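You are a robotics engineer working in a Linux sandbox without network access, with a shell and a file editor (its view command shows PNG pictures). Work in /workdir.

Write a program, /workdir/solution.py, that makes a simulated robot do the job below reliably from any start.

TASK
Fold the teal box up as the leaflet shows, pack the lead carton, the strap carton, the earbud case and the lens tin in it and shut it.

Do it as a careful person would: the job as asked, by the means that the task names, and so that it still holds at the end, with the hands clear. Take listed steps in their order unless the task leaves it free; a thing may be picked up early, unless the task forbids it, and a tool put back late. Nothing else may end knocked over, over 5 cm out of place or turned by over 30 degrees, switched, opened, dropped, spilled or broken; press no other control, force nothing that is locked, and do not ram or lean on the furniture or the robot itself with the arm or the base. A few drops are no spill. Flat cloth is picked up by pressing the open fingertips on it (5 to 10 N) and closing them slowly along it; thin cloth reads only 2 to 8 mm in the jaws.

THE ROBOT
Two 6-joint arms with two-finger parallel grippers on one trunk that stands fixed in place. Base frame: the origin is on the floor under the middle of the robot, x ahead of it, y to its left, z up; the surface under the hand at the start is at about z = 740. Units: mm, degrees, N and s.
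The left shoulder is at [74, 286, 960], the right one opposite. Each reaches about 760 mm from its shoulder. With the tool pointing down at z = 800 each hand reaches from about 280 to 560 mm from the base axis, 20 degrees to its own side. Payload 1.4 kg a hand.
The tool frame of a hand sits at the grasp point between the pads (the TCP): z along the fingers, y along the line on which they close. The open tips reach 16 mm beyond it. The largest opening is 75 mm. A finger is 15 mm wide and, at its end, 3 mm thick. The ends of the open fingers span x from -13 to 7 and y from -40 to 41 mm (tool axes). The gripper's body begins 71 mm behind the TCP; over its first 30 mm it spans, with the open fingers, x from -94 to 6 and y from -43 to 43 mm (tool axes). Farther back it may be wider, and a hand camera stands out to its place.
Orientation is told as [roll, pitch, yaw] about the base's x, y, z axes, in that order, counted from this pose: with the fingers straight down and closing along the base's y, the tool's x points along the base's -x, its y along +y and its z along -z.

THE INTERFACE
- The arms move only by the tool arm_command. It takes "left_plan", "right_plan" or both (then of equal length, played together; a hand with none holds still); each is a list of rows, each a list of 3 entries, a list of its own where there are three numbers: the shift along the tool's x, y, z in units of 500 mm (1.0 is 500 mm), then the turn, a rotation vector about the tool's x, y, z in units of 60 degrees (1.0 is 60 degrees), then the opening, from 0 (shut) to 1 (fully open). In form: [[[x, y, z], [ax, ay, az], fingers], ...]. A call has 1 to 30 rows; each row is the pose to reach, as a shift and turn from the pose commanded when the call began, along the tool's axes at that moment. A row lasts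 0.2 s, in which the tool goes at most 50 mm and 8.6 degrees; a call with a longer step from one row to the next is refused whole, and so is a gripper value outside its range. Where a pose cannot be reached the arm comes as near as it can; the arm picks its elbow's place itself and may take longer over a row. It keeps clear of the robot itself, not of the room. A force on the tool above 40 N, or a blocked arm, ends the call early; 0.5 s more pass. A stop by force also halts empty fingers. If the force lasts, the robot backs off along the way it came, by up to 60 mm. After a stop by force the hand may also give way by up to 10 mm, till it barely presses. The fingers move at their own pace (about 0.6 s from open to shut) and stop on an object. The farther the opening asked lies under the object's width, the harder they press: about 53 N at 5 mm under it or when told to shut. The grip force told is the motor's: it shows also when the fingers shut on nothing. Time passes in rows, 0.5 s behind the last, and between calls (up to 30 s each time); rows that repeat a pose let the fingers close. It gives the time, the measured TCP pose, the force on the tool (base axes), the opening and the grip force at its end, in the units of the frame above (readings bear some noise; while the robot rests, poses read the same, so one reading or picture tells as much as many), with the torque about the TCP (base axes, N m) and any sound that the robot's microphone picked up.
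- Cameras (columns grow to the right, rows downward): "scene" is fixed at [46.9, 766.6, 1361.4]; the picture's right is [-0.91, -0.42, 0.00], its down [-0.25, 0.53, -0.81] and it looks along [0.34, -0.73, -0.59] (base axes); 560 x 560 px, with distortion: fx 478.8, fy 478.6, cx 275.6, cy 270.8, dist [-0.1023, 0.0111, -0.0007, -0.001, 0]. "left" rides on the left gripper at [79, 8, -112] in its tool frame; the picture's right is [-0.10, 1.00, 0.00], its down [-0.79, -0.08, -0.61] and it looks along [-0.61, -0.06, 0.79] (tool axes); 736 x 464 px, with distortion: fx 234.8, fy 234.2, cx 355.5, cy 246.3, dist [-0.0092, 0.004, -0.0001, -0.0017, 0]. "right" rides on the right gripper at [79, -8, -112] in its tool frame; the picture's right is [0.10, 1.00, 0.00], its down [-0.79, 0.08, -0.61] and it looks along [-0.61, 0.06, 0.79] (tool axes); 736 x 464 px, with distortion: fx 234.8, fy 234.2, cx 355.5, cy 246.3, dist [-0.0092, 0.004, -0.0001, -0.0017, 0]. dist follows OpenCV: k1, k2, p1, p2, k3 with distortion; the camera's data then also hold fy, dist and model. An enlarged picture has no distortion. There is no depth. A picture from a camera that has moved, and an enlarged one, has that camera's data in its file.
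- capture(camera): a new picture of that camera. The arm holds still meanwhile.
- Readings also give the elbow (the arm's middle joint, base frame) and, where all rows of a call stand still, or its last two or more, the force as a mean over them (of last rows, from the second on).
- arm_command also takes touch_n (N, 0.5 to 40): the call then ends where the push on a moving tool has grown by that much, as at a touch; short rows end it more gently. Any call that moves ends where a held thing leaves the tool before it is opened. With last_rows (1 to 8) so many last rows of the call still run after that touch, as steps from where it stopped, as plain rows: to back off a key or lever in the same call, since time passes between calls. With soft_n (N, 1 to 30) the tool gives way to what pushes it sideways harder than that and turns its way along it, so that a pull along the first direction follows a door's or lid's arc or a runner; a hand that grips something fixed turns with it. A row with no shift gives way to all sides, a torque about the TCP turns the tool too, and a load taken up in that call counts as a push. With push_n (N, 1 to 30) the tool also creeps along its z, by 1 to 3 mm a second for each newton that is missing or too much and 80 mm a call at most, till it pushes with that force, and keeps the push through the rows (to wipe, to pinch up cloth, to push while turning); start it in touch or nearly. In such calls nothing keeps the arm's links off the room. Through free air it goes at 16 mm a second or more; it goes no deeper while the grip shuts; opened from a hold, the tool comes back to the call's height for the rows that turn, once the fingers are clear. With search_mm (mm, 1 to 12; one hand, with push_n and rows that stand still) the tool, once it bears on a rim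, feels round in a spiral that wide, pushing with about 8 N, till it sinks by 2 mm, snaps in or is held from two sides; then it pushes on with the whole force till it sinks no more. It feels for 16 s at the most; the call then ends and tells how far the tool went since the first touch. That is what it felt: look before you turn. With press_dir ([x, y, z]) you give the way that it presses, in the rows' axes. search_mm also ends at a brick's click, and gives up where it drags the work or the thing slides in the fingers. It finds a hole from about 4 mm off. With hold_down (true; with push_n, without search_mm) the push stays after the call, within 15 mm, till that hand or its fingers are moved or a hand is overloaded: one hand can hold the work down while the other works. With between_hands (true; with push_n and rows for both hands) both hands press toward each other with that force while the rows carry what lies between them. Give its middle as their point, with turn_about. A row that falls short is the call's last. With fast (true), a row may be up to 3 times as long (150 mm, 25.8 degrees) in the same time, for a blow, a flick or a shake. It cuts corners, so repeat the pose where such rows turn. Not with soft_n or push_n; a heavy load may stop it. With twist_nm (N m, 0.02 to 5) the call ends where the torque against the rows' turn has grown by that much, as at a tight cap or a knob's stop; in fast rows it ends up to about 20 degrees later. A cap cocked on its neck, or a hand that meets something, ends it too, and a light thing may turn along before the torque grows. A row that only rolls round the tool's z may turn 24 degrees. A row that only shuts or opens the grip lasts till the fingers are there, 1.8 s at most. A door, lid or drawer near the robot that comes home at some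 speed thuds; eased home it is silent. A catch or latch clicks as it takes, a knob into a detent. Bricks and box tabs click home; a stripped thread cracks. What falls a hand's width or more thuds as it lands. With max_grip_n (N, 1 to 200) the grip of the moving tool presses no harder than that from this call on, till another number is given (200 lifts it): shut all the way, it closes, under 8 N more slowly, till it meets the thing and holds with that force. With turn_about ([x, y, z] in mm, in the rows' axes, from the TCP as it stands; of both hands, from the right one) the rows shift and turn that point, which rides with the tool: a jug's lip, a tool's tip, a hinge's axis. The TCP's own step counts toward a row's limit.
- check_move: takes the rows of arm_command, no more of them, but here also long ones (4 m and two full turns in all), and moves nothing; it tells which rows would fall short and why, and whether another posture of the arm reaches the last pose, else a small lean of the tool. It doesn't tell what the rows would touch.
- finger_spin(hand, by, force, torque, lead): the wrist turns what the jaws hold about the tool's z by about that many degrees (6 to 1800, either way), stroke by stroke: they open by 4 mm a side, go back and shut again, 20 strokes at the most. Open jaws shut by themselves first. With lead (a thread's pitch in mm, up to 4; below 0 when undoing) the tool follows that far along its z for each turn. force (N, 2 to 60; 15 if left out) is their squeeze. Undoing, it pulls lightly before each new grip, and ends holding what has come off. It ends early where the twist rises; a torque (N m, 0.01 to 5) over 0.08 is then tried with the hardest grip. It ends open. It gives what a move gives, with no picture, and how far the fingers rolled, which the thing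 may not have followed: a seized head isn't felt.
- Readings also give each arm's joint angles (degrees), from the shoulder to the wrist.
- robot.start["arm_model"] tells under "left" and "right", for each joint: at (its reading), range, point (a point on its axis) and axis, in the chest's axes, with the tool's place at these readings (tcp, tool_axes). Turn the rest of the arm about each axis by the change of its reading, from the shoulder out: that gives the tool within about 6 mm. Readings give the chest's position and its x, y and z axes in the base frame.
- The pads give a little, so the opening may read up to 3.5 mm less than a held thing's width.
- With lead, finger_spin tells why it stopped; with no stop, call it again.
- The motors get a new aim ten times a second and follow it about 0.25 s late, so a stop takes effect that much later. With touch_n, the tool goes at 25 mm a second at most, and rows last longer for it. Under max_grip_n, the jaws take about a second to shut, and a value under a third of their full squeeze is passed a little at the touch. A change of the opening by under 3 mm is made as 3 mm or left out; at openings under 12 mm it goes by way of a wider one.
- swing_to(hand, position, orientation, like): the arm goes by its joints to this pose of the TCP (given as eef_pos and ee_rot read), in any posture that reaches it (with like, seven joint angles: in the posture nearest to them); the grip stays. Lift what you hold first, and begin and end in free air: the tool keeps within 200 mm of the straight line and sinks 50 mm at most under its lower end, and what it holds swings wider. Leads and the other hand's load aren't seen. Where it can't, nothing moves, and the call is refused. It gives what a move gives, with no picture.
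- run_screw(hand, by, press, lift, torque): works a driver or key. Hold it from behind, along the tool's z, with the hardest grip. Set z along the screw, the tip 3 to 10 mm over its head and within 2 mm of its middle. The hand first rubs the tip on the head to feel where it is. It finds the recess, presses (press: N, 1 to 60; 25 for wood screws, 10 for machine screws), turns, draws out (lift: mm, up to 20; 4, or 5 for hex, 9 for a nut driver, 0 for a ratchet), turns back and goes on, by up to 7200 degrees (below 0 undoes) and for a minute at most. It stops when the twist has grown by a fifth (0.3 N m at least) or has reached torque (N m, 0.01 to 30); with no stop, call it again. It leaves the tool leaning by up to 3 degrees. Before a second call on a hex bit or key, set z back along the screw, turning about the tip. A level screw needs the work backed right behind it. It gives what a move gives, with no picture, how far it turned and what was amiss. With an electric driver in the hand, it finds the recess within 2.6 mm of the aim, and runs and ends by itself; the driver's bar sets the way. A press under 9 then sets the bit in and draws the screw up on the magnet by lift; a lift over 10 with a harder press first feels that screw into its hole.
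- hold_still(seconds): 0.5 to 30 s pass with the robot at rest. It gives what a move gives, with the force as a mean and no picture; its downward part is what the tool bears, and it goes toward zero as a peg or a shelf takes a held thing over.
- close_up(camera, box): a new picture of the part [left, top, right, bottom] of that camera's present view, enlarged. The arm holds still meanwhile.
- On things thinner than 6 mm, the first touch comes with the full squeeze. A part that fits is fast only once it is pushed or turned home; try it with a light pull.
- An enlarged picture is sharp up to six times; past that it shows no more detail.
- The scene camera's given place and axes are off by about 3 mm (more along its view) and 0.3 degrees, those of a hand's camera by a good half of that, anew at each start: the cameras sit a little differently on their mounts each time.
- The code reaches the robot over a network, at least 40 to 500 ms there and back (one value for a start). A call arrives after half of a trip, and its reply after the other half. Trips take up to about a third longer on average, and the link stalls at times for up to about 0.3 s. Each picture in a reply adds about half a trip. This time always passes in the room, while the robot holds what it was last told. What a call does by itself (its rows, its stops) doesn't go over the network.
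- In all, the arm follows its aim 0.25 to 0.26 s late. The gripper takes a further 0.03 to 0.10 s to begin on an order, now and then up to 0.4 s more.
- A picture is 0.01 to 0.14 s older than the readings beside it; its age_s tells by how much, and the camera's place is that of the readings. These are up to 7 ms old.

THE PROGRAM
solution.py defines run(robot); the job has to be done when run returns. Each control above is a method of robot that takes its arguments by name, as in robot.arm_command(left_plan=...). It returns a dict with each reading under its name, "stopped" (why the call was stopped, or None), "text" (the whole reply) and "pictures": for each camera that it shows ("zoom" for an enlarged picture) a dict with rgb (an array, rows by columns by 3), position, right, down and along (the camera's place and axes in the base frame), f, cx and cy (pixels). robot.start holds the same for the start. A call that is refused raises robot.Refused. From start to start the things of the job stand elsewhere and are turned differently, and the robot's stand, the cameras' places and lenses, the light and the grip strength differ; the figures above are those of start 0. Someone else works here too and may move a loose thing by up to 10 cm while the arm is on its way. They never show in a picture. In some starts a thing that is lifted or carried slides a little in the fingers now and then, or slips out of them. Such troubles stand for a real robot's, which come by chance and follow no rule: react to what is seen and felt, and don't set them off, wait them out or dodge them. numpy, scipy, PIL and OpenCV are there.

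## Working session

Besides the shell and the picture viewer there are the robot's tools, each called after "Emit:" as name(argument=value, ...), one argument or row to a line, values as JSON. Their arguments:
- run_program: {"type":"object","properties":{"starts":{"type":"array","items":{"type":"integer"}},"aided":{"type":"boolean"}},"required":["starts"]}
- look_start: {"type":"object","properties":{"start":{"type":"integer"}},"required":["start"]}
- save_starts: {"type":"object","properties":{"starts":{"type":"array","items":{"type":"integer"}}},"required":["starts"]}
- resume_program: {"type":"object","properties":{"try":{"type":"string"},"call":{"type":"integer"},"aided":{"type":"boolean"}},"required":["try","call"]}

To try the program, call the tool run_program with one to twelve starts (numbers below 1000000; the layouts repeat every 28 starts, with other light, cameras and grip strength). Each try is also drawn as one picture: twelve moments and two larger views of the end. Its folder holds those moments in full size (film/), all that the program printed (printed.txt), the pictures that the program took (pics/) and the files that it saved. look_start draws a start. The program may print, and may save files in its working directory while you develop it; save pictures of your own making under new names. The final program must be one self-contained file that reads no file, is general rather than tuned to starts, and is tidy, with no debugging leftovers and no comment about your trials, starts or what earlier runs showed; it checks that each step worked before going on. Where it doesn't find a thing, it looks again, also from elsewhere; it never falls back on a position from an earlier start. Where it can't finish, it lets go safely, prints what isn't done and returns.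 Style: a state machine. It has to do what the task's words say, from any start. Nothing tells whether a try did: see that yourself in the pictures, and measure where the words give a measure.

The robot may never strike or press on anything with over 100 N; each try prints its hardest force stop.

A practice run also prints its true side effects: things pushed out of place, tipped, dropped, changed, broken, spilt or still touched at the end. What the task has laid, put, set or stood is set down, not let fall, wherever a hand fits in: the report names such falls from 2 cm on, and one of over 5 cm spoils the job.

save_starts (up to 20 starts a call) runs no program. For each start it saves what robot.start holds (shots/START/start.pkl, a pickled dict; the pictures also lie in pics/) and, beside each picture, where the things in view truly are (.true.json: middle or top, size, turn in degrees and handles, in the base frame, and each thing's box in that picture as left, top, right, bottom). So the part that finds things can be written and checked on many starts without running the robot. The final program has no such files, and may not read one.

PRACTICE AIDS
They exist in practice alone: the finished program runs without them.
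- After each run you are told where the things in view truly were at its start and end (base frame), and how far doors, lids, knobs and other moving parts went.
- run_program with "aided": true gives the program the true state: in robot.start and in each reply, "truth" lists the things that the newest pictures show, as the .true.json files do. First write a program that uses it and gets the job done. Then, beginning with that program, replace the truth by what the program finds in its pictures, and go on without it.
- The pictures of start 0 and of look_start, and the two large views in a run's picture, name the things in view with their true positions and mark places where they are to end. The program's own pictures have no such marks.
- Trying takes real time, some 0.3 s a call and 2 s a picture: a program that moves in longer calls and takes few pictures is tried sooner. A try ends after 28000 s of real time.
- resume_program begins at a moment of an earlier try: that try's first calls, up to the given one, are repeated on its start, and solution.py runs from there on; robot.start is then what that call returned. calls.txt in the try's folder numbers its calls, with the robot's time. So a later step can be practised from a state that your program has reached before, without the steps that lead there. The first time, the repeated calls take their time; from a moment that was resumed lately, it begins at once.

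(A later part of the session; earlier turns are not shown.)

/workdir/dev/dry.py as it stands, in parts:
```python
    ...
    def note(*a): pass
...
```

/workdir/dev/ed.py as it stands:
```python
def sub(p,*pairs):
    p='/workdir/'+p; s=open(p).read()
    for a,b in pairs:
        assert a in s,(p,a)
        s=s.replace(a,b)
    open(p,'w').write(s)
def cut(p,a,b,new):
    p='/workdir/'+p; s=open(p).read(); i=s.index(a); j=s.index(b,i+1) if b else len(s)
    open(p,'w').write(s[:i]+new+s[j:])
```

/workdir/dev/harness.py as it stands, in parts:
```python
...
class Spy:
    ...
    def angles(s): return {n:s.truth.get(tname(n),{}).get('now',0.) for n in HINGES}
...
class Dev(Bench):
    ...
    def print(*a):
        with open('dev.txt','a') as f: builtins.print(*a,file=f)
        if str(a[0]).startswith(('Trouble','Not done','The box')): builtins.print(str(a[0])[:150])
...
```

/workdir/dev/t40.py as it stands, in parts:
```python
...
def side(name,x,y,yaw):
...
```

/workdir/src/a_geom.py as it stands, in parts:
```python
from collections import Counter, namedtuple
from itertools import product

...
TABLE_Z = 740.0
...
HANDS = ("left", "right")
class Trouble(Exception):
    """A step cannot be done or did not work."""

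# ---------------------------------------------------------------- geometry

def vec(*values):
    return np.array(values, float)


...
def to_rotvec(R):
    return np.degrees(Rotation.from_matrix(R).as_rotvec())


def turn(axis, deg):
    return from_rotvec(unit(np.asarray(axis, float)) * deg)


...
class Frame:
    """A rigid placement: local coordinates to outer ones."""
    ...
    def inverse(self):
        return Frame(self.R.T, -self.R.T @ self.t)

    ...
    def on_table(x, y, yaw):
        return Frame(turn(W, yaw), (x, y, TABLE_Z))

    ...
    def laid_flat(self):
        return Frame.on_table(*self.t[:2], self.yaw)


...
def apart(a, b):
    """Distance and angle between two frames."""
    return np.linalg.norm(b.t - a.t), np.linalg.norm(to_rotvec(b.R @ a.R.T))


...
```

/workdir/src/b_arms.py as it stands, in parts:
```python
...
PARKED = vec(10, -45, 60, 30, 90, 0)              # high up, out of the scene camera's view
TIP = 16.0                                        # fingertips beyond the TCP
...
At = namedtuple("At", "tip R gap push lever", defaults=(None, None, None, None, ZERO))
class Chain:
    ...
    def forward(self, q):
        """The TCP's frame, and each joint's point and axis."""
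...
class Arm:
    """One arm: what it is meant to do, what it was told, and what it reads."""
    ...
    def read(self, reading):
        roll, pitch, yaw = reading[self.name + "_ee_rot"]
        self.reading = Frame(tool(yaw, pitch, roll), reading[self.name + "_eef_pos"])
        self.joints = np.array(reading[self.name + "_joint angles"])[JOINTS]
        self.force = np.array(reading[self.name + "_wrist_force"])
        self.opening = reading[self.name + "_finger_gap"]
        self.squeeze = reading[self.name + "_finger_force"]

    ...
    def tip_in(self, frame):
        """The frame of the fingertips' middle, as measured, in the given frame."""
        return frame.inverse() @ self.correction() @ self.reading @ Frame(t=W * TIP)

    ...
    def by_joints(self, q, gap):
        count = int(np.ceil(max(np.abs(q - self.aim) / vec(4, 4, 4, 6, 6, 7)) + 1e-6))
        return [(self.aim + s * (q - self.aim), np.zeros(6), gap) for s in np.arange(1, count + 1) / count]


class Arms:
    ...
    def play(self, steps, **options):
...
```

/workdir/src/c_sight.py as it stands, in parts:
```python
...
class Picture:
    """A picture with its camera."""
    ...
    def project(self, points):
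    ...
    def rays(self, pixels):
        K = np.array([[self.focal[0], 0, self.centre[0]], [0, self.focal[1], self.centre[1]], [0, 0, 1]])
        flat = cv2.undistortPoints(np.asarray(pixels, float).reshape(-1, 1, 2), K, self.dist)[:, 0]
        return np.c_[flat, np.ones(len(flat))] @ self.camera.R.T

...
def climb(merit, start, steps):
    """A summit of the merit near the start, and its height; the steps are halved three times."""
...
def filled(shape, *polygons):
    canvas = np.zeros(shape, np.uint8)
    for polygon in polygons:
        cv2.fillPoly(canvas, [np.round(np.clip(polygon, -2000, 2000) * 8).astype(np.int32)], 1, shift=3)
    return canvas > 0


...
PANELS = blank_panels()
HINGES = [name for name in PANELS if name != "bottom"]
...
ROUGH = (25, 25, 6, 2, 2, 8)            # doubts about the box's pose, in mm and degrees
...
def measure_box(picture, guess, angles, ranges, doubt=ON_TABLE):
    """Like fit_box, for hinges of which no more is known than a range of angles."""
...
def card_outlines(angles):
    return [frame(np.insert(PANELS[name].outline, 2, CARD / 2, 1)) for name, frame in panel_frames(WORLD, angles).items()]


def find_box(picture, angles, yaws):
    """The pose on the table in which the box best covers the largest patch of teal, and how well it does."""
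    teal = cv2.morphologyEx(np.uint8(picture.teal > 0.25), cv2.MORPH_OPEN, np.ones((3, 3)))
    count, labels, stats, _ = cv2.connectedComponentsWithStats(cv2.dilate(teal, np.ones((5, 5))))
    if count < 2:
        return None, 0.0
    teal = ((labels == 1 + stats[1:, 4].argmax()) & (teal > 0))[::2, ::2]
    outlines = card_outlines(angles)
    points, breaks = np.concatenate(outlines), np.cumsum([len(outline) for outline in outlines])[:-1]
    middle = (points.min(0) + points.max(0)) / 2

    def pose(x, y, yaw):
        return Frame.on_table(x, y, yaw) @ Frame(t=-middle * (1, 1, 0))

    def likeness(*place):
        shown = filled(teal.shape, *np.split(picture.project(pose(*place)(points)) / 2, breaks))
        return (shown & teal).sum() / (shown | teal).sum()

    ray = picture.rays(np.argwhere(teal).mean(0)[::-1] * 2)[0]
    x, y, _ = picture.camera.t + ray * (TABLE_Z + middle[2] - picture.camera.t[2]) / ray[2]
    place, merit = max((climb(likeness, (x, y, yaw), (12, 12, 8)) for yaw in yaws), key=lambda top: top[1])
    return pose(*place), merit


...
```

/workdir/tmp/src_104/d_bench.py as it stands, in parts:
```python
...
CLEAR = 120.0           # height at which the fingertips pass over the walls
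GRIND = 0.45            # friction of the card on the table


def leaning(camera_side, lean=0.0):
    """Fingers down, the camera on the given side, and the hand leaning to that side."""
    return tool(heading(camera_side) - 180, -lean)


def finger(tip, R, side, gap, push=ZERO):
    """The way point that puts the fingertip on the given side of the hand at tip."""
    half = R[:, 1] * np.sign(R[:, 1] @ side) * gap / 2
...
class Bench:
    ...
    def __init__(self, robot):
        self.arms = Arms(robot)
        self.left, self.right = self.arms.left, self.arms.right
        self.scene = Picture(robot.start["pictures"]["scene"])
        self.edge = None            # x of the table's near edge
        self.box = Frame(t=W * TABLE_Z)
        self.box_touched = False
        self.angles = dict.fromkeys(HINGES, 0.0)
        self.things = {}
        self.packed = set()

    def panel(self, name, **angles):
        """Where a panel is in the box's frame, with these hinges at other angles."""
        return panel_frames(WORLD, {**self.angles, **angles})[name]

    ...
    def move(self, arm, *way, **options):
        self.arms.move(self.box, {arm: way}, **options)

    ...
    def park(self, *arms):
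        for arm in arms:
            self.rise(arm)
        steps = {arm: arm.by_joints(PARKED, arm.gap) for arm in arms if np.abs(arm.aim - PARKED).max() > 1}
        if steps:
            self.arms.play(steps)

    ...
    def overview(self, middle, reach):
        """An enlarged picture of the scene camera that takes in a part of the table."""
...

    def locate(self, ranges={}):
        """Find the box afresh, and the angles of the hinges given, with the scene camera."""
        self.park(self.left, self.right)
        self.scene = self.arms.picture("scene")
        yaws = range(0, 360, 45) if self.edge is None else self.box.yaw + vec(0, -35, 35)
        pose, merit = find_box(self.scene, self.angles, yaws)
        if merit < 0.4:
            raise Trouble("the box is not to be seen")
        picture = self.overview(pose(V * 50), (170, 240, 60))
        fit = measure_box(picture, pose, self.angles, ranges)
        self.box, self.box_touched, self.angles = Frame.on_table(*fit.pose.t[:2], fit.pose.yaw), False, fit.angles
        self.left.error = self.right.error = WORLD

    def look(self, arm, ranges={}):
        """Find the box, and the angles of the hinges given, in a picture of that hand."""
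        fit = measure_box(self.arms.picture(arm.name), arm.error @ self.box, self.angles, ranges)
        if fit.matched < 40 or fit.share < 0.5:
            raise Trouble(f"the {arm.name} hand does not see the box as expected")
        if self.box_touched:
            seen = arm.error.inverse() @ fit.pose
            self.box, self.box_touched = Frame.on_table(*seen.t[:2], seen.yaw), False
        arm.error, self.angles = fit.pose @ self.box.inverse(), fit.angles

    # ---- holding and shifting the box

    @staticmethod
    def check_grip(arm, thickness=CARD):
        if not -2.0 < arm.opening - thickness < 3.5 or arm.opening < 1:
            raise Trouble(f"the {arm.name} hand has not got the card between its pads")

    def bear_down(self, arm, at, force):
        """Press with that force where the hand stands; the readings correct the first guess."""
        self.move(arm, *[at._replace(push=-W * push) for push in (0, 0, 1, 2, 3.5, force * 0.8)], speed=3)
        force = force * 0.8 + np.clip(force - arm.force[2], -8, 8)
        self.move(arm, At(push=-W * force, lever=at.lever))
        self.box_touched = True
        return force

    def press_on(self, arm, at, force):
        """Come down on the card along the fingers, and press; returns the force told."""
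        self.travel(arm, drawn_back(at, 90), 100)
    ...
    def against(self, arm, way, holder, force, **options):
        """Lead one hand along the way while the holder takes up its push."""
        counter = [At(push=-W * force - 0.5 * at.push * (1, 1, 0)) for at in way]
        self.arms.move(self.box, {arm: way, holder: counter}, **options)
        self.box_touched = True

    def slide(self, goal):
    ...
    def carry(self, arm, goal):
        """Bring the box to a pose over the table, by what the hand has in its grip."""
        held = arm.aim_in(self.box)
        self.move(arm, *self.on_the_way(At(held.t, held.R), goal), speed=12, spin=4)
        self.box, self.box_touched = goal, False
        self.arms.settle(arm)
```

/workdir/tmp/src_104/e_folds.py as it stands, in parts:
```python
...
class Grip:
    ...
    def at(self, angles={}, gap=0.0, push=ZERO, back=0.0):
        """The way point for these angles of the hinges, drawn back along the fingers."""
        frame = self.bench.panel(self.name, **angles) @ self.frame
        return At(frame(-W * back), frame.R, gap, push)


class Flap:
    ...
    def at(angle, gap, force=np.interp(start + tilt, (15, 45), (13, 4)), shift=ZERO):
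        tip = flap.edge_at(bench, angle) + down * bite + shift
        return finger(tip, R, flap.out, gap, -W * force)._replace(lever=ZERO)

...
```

View /workdir/tmp/a.png

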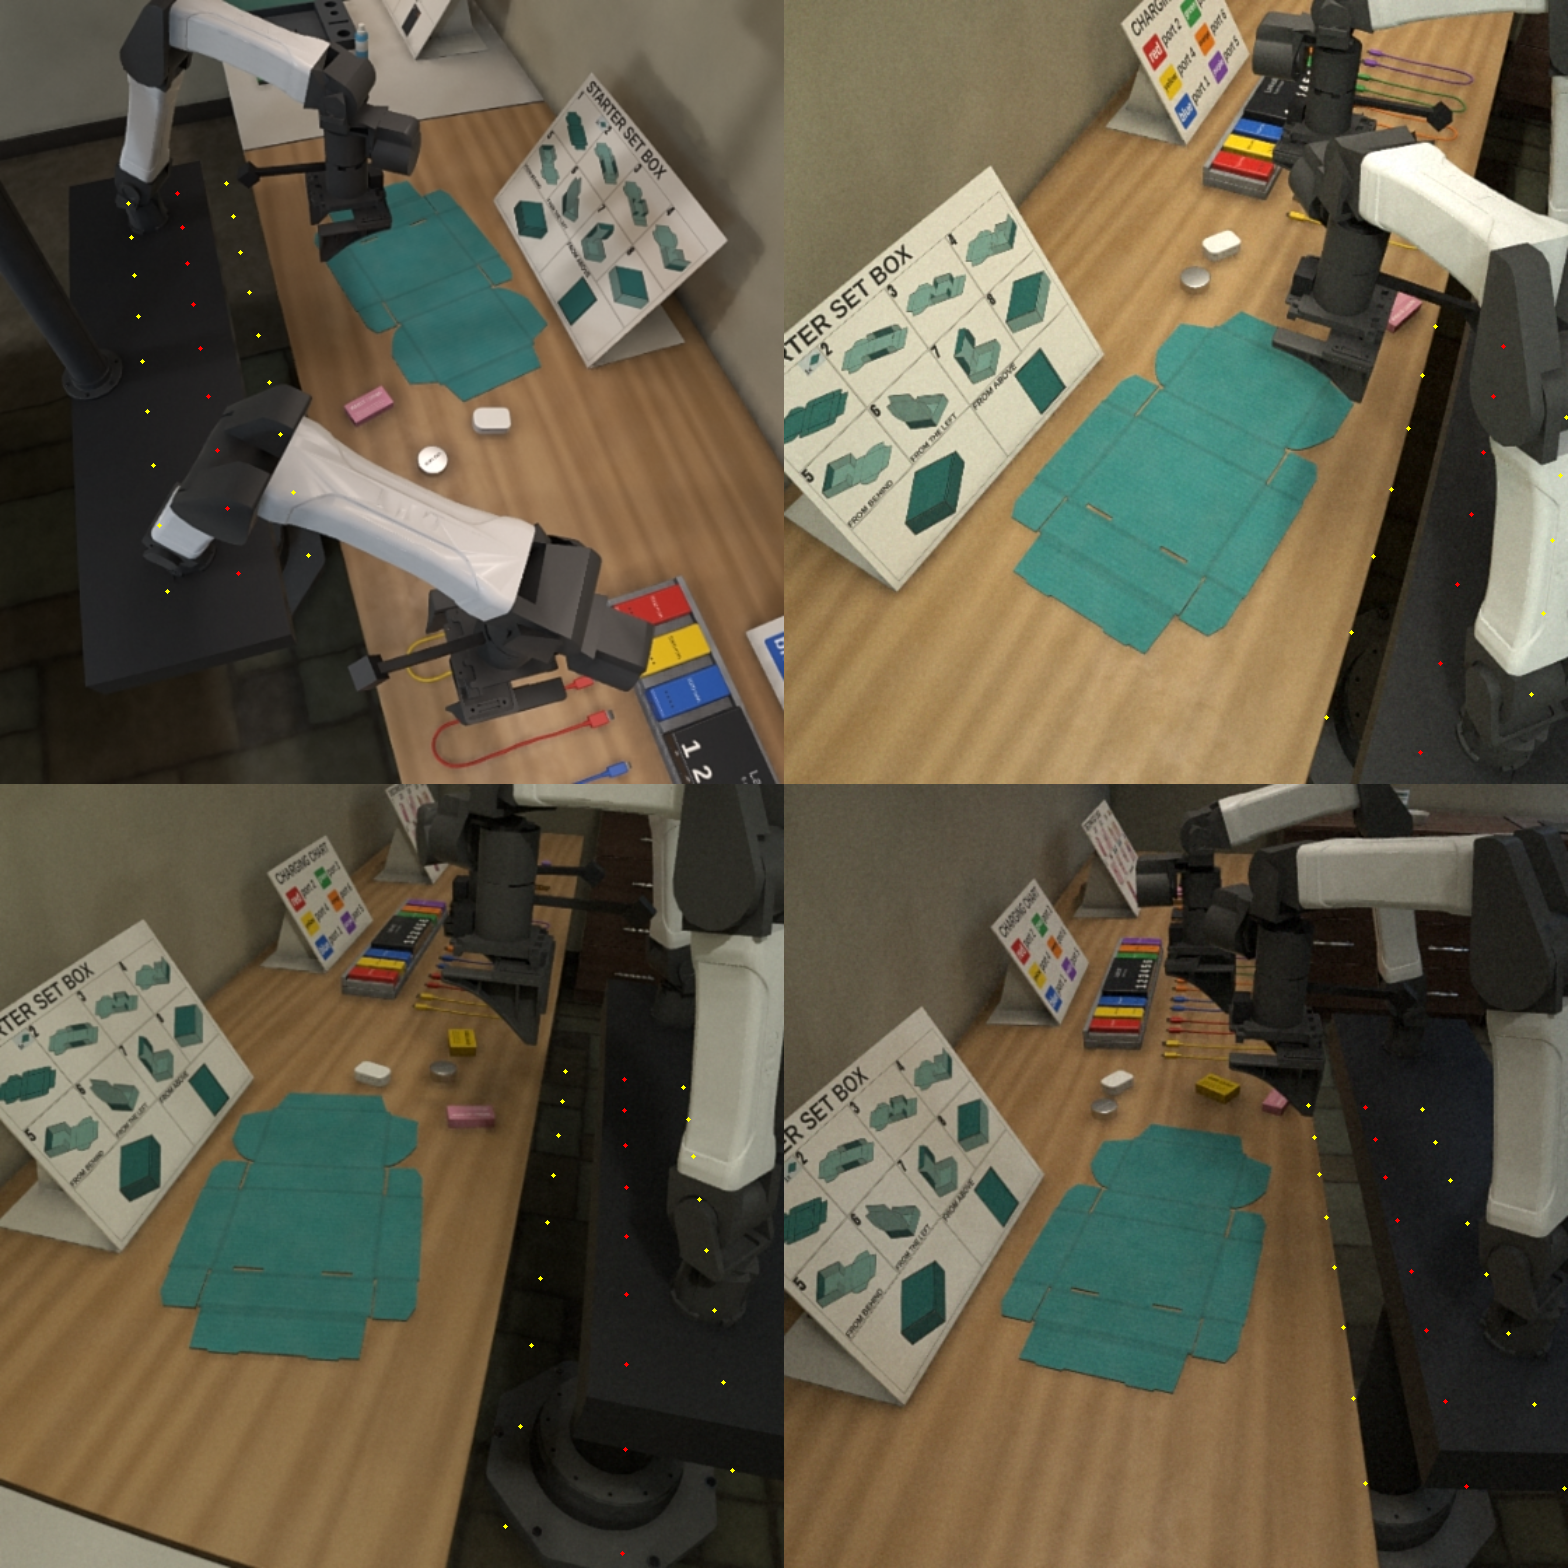

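```bash
cd /workdir && cp -r src tmp/src_105 && python3 - <<'E'
exec(open('/workdir/dev/ed.py').read())
# ---- sight: find_box with loose hinges
cut('src/c_sight.py','def find_box(','# ---------------------------------------------------------------' ,'''def find_box(picture, angles, ranges, yaws):
    """The pose on the table in which the box best covers the largest patch of teal, and how well it does."""
    teal = cv2.morphologyEx(np.uint8(picture.teal > 0.25), cv2.MORPH_OPEN, np.ones((3, 3)))
    count, labels, stats, _ = cv2.connectedComponentsWithStats(cv2.dilate(teal, np.ones((5, 5))))
    if count < 2:
        return None, 0.0
    teal = ((labels == 1 + stats[1:, 4].argmax()) & (teal > 0))[::2, ::2]
    loose = [name for name in ("front", "back", "lid") if name in ranges]
    limits = np.reshape([ranges[name] for name in loose], (-1, 2)).T
    breaks = np.cumsum([len(panel.outline) for panel in PANELS.values()])[:-1]

    @cache
    def corners(*values):
        return np.concatenate(card_outlines({**angles, **dict(zip(loose, np.clip(values, *limits)))}))

    def likeness(x, y, yaw, *values):
        shown = filled(teal.shape, *np.split(picture.project(Frame.on_table(x, y, yaw)(corners(*values))) / 2, breaks))
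        return (shown & teal).sum() / (shown | teal).sum()

    def summit(yaw, values):
        middle = (corners(*values).min(0) + corners(*values).max(0)) / 2
        x, y, _ = picture.camera.t + ray * (TABLE_Z + middle[2] - picture.camera.t[2]) / ray[2] - turn(W, yaw) @ middle
        return climb(likeness, (x, y, yaw, *values), [12, 12, 8] + [12] * len(loose))

    ray = picture.rays(np.argwhere(teal).mean(0)[::-1] * 2)[0]
    guesses = {tuple(angles[name] for name in loose), *map(tuple, limits)}
    place, merit = max((summit(*start) for start in product(yaws, guesses)), key=lambda top: top[1])
    return Frame.on_table(*place[:3]), merit


''')
sub('src/a_geom.py',("from itertools import product","from functools import cache\nfrom itertools import product"))
sub('src/d_bench.py',
("""GRIND = 0.45            # friction of the card on the table
""","""GRIND = 0.45            # friction of the card on the table

# Joint angles at which a hand's camera sees the middle of the table, each time from another side.
POSTURES = {
    "left": ((50, 20, 105, 15, 115, 100), (35, 35, 60, 65, 85, 75), (-10, 10, 105, 60, 50, 35),
             (-15, 5, 105, 55, 70, -10), (45, 5, 130, 50, 125, -75)),
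    "right": ((55, 25, 95, 30, 115, 20), (10, 5, 125, 15, 60, -15), (10, 20, 100, 30, 55, -40),
              (5, 25, 95, 40, 50, -20), (-5, 20, 125, 70, 40, 35)),
}
"""),
("""        self.box_touched = False
        self.angles = dict.fromkeys(HINGES, 0.0)
""","""        self.angles = dict.fromkeys(HINGES, 0.0)
        self.locked = self.back_set = False
"""),
("""        self.move(arm, At(push=-W * force, lever=at.lever))
        self.box_touched = True
""","""        self.move(arm, At(push=-W * force, lever=at.lever))
"""),
("""        self.arms.move(self.box, {arm: way, holder: counter}, **options)
        self.box_touched = True
""","""        self.arms.move(self.box, {arm: way, holder: counter}, **options)
"""),
("        self.box, self.box_touched = goal, False\n","        self.box = goal\n"),
)
cut('src/d_bench.py','    def locate(','    # ---- holding','''    def locate(self, ranges={}):
        """Find the box afresh, and the angles of the hinges given; the hands' cameras stand in for the scene's."""
        self.park(self.left, self.right)
        self.scene = self.arms.picture("scene")
        yaws = range(0, 360, 45) if self.edge is None else self.box.yaw + vec(0, -35, 35)
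        for camera in ("scene", *HANDS):
            picture = self.scene if camera == "scene" else self.from_on_high(getattr(self, camera))
            pose, merit = find_box(picture, self.angles, ranges, yaws)
            if merit > 0.4:
                if camera == "scene":
                    picture = self.overview(pose(V * 50), (170, 240, 60))
                fit = measure_box(picture, pose, self.angles, ranges)
                if fit.share > 0.5:
                    self.box, self.angles = fit.pose.laid_flat(), fit.angles
                    return fit.pose
        raise Trouble("the box is not to be seen")

    def from_on_high(self, arm):
        self.arms.play({arm: arm.by_joints(LOOKOUT, arm.gap)})
        picture = self.arms.picture(arm.name)
        self.park(arm)
        return picture

    def look(self, arm, ranges={}):
        """Find the box, and the angles of the hinges given, in a picture of that hand."""
        fit = measure_box(self.arms.picture(arm.name), self.box.laid_flat(), self.angles, ranges)
        if fit.matched < 40 or fit.share < 0.5:
            raise Trouble(f"the {arm.name} hand does not see the box as expected")
        self.box = fit.pose
        self.angles.update({name: fit.angles[name] for name in ranges})

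    def calibrate(self):
        """Find how far the joints and the scene camera are off, from pictures of the flat blank."""
        before, views = self.locate(), []
        for k, arm in enumerate((self.left, self.right)):
            for posture in POSTURES[arm.name]:
                self.arms.play({arm: arm.by_joints(vec(*posture), 0.0)})
                fit = measure_box(self.arms.picture(arm.name), self.box, self.angles, {}, ROUGH)
                if fit.matched > 100 and fit.share > 0.7:
                    views.append((k, arm.chain, arm.joints - arm.chain.offsets, arm.tip_in(fit.pose) @ Frame(t=-W * TIP)))
            self.park(arm)
        seen = self.locate()
        if apart(before, seen)[0] > 4 or min(sum(view[0] == k for view in views) for k in (0, 1)) < 3:
            raise Trouble("the pictures of the blank do not agree")

        def box_at(shift):
            return Frame.on_table(*(vec(*seen.t[:2], seen.yaw) + shift))

        def misses(values):
            parts = [values / np.r_[[2.0] * 12, 8, 8, 1]]
            for k, chain, joints, tcp in views:
                reckoned, sighted = chain.forward(joints + values[6 * k:6 * k + 6])[0], box_at(values[12:]) @ tcp
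                parts += [reckoned.t - sighted.t, 4 * to_rotvec(reckoned.R @ sighted.R.T)]
            return np.concatenate(parts)

        best = least_squares(misses, np.zeros(15), loss="soft_l1")
        note("calibrated", len(views), best.x, np.sqrt(np.mean(best.fun[15:] ** 2)))
        self.left.chain.offsets, self.right.chain.offsets = best.x[:6], best.x[6:12]
        self.arms.scene_correction = box_at(best.x[12:]) @ seen.inverse() @ self.arms.scene_correction

''')
E
python3 - <<'E'
exec(open('/workdir/dev/load.py').read())
S=pickle.load(open('/workdir/shots/0/start.pkl','rb'))
for h in HANDS:
    A=Arm(h,S); P=Picture(S['pictures'][h]); mount=A.reading.inverse()@P.camera
    for q in (PARKED,(25,-10,70,55,90,25),(25,-5,70,60,90,25),(30,0,65,65,90,30),(30,-5,75,50,90,30),(30,-15,80,45,90,30)):
        t=A.chain.forward(vec(*q))[0]; P.camera=t@mount
        print(h,q,t.t,t.R[:,2],'cam',P.camera.t,P.camera.R[:,2],P.project([(420,-40,740),(400,160,740),(400,450,740),(400,-200,740),(550,100,740),(250,100,740)]).astype(int).tolist())
E
```

```text
left [ 10. -45.  60.  30.  90.   0.] [  99.3  293.1 1537.7] [ 0.7 -0.1  0.7] cam [  76.   303.6 1402.2] [ 0.1 -0.1  1. ] [[-10000, -10000], [-10000, -10000], [-10000, -10000], [-10000, -10000], [-10000, -10000], [-10000, -10000]]
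left (25, -10, 70, 55, 90, 25) [ 376.1  132.1 1256.8] [ 0.8 -0.4 -0.4] cam [ 243.2  163.8 1237.9] [ 1.  -0.2  0.2] [[-10000, -10000], [-10000, -10000], [-10000, -10000], [-10000, -10000], [-10000, -10000], [-10000, -10000]]
left (25, -5, 70, 60, 90, 25) [ 385.5  127.7 1210.4] [ 0.7 -0.3 -0.6] cam [ 251.5  160.  1215.1] [ 1.  -0.2  0. ] [[-10000, -10000], [-10000, -10000], [-10000, -10000], [-10000, -10000], [466, -118], [-10000, -10000]]
left (30, 0, 65, 65, 90, 30) [ 375.    92.7 1198.3] [ 0.7 -0.4 -0.6] cam [ 243.5  129.8 1216.8] [ 1.  -0.3 -0.1] [[386, -194], [-10000, -10000], [-10000, -10000], [251, -202], [486, -33], [-10000, -10000]]
left (30, -5, 75, 50, 90, 30) [ 391.9   83.  1210.1] [ 0.7 -0.4 -0.5] cam [ 259.3  120.6 1205.2] [ 1.  -0.3  0.1] [[-10000, -10000], [-10000, -10000], [-10000, -10000], [-10000, -10000], [-10000, -10000], [-10000, -10000]]
left (30, -15, 80, 45, 90, 30) [ 361.9  100.3 1255. ] [ 0.8 -0.5 -0.3] cam [ 231.8  136.5 1227. ] [ 0.9 -0.2  0.3] [[-10000, -10000], [-10000, -10000], [-10000, -10000], [-10000, -10000], [-10000, -10000], [-10000, -10000]]
right [ 10. -45.  60.  30.  90.   0.] [  99.2 -293.1 1537.7] [0.7 0.1 0.7] cam [  76.3 -306.2 1403.5] [0.1 0.1 1. ] [[-10000, -10000], [-10000, -10000], [-10000, -10000], [-10000, -10000], [-10000, -10000], [-10000, -10000]]
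right (25, -10, 70, 55, 90, 25) [ 376.  -132.3 1256.7] [ 0.8  0.4 -0.4] cam [ 245.  -166.2 1237.4] [1.  0.2 0.2] [[-10000, -10000], [-10000, -10000], [-10000, -10000], [-10000, -10000], [-10000, -10000], [-10000, -10000]]
right (25, -5, 70, 60, 90, 25) [ 385.4 -127.9 1210.4] [ 0.7  0.3 -0.6] cam [ 253.2 -162.4 1214.4] [1.  0.2 0. ] [[-10000, -10000], [-10000, -10000], [-10000, -10000], [-10000, -10000], [388, -105], [-10000, -10000]]
right (30, 0, 65, 65, 90, 30) [ 375.   -92.9 1198.3] [ 0.7  0.4 -0.6] cam [ 245.1 -132.1 1215.8] [ 1.   0.3 -0.1] [[244, -217], [429, -211], [-10000, -10000], [-10000, -10000], [351, -29], [-10000, -10000]]
right (30, -5, 75, 50, 90, 30) [ 391.8  -83.2 1210. ] [ 0.8  0.4 -0.5] cam [ 261.1 -122.9 1204.4] [1.  0.3 0.1] [[-10000, -10000], [-10000, -10000], [-10000, -10000], [-10000, -10000], [316, -158], [-10000, -10000]]
right (30, -15, 80, 45, 90, 30) [ 361.9 -100.5 1254.9] [ 0.8  0.5 -0.3] cam [ 233.7 -138.7 1226.3] [0.9 0.2 0.3] [[-10000, -10000], [-10000, -10000], [-10000, -10000], [-10000, -10000], [-10000, -10000], [-10000, -10000]]
```

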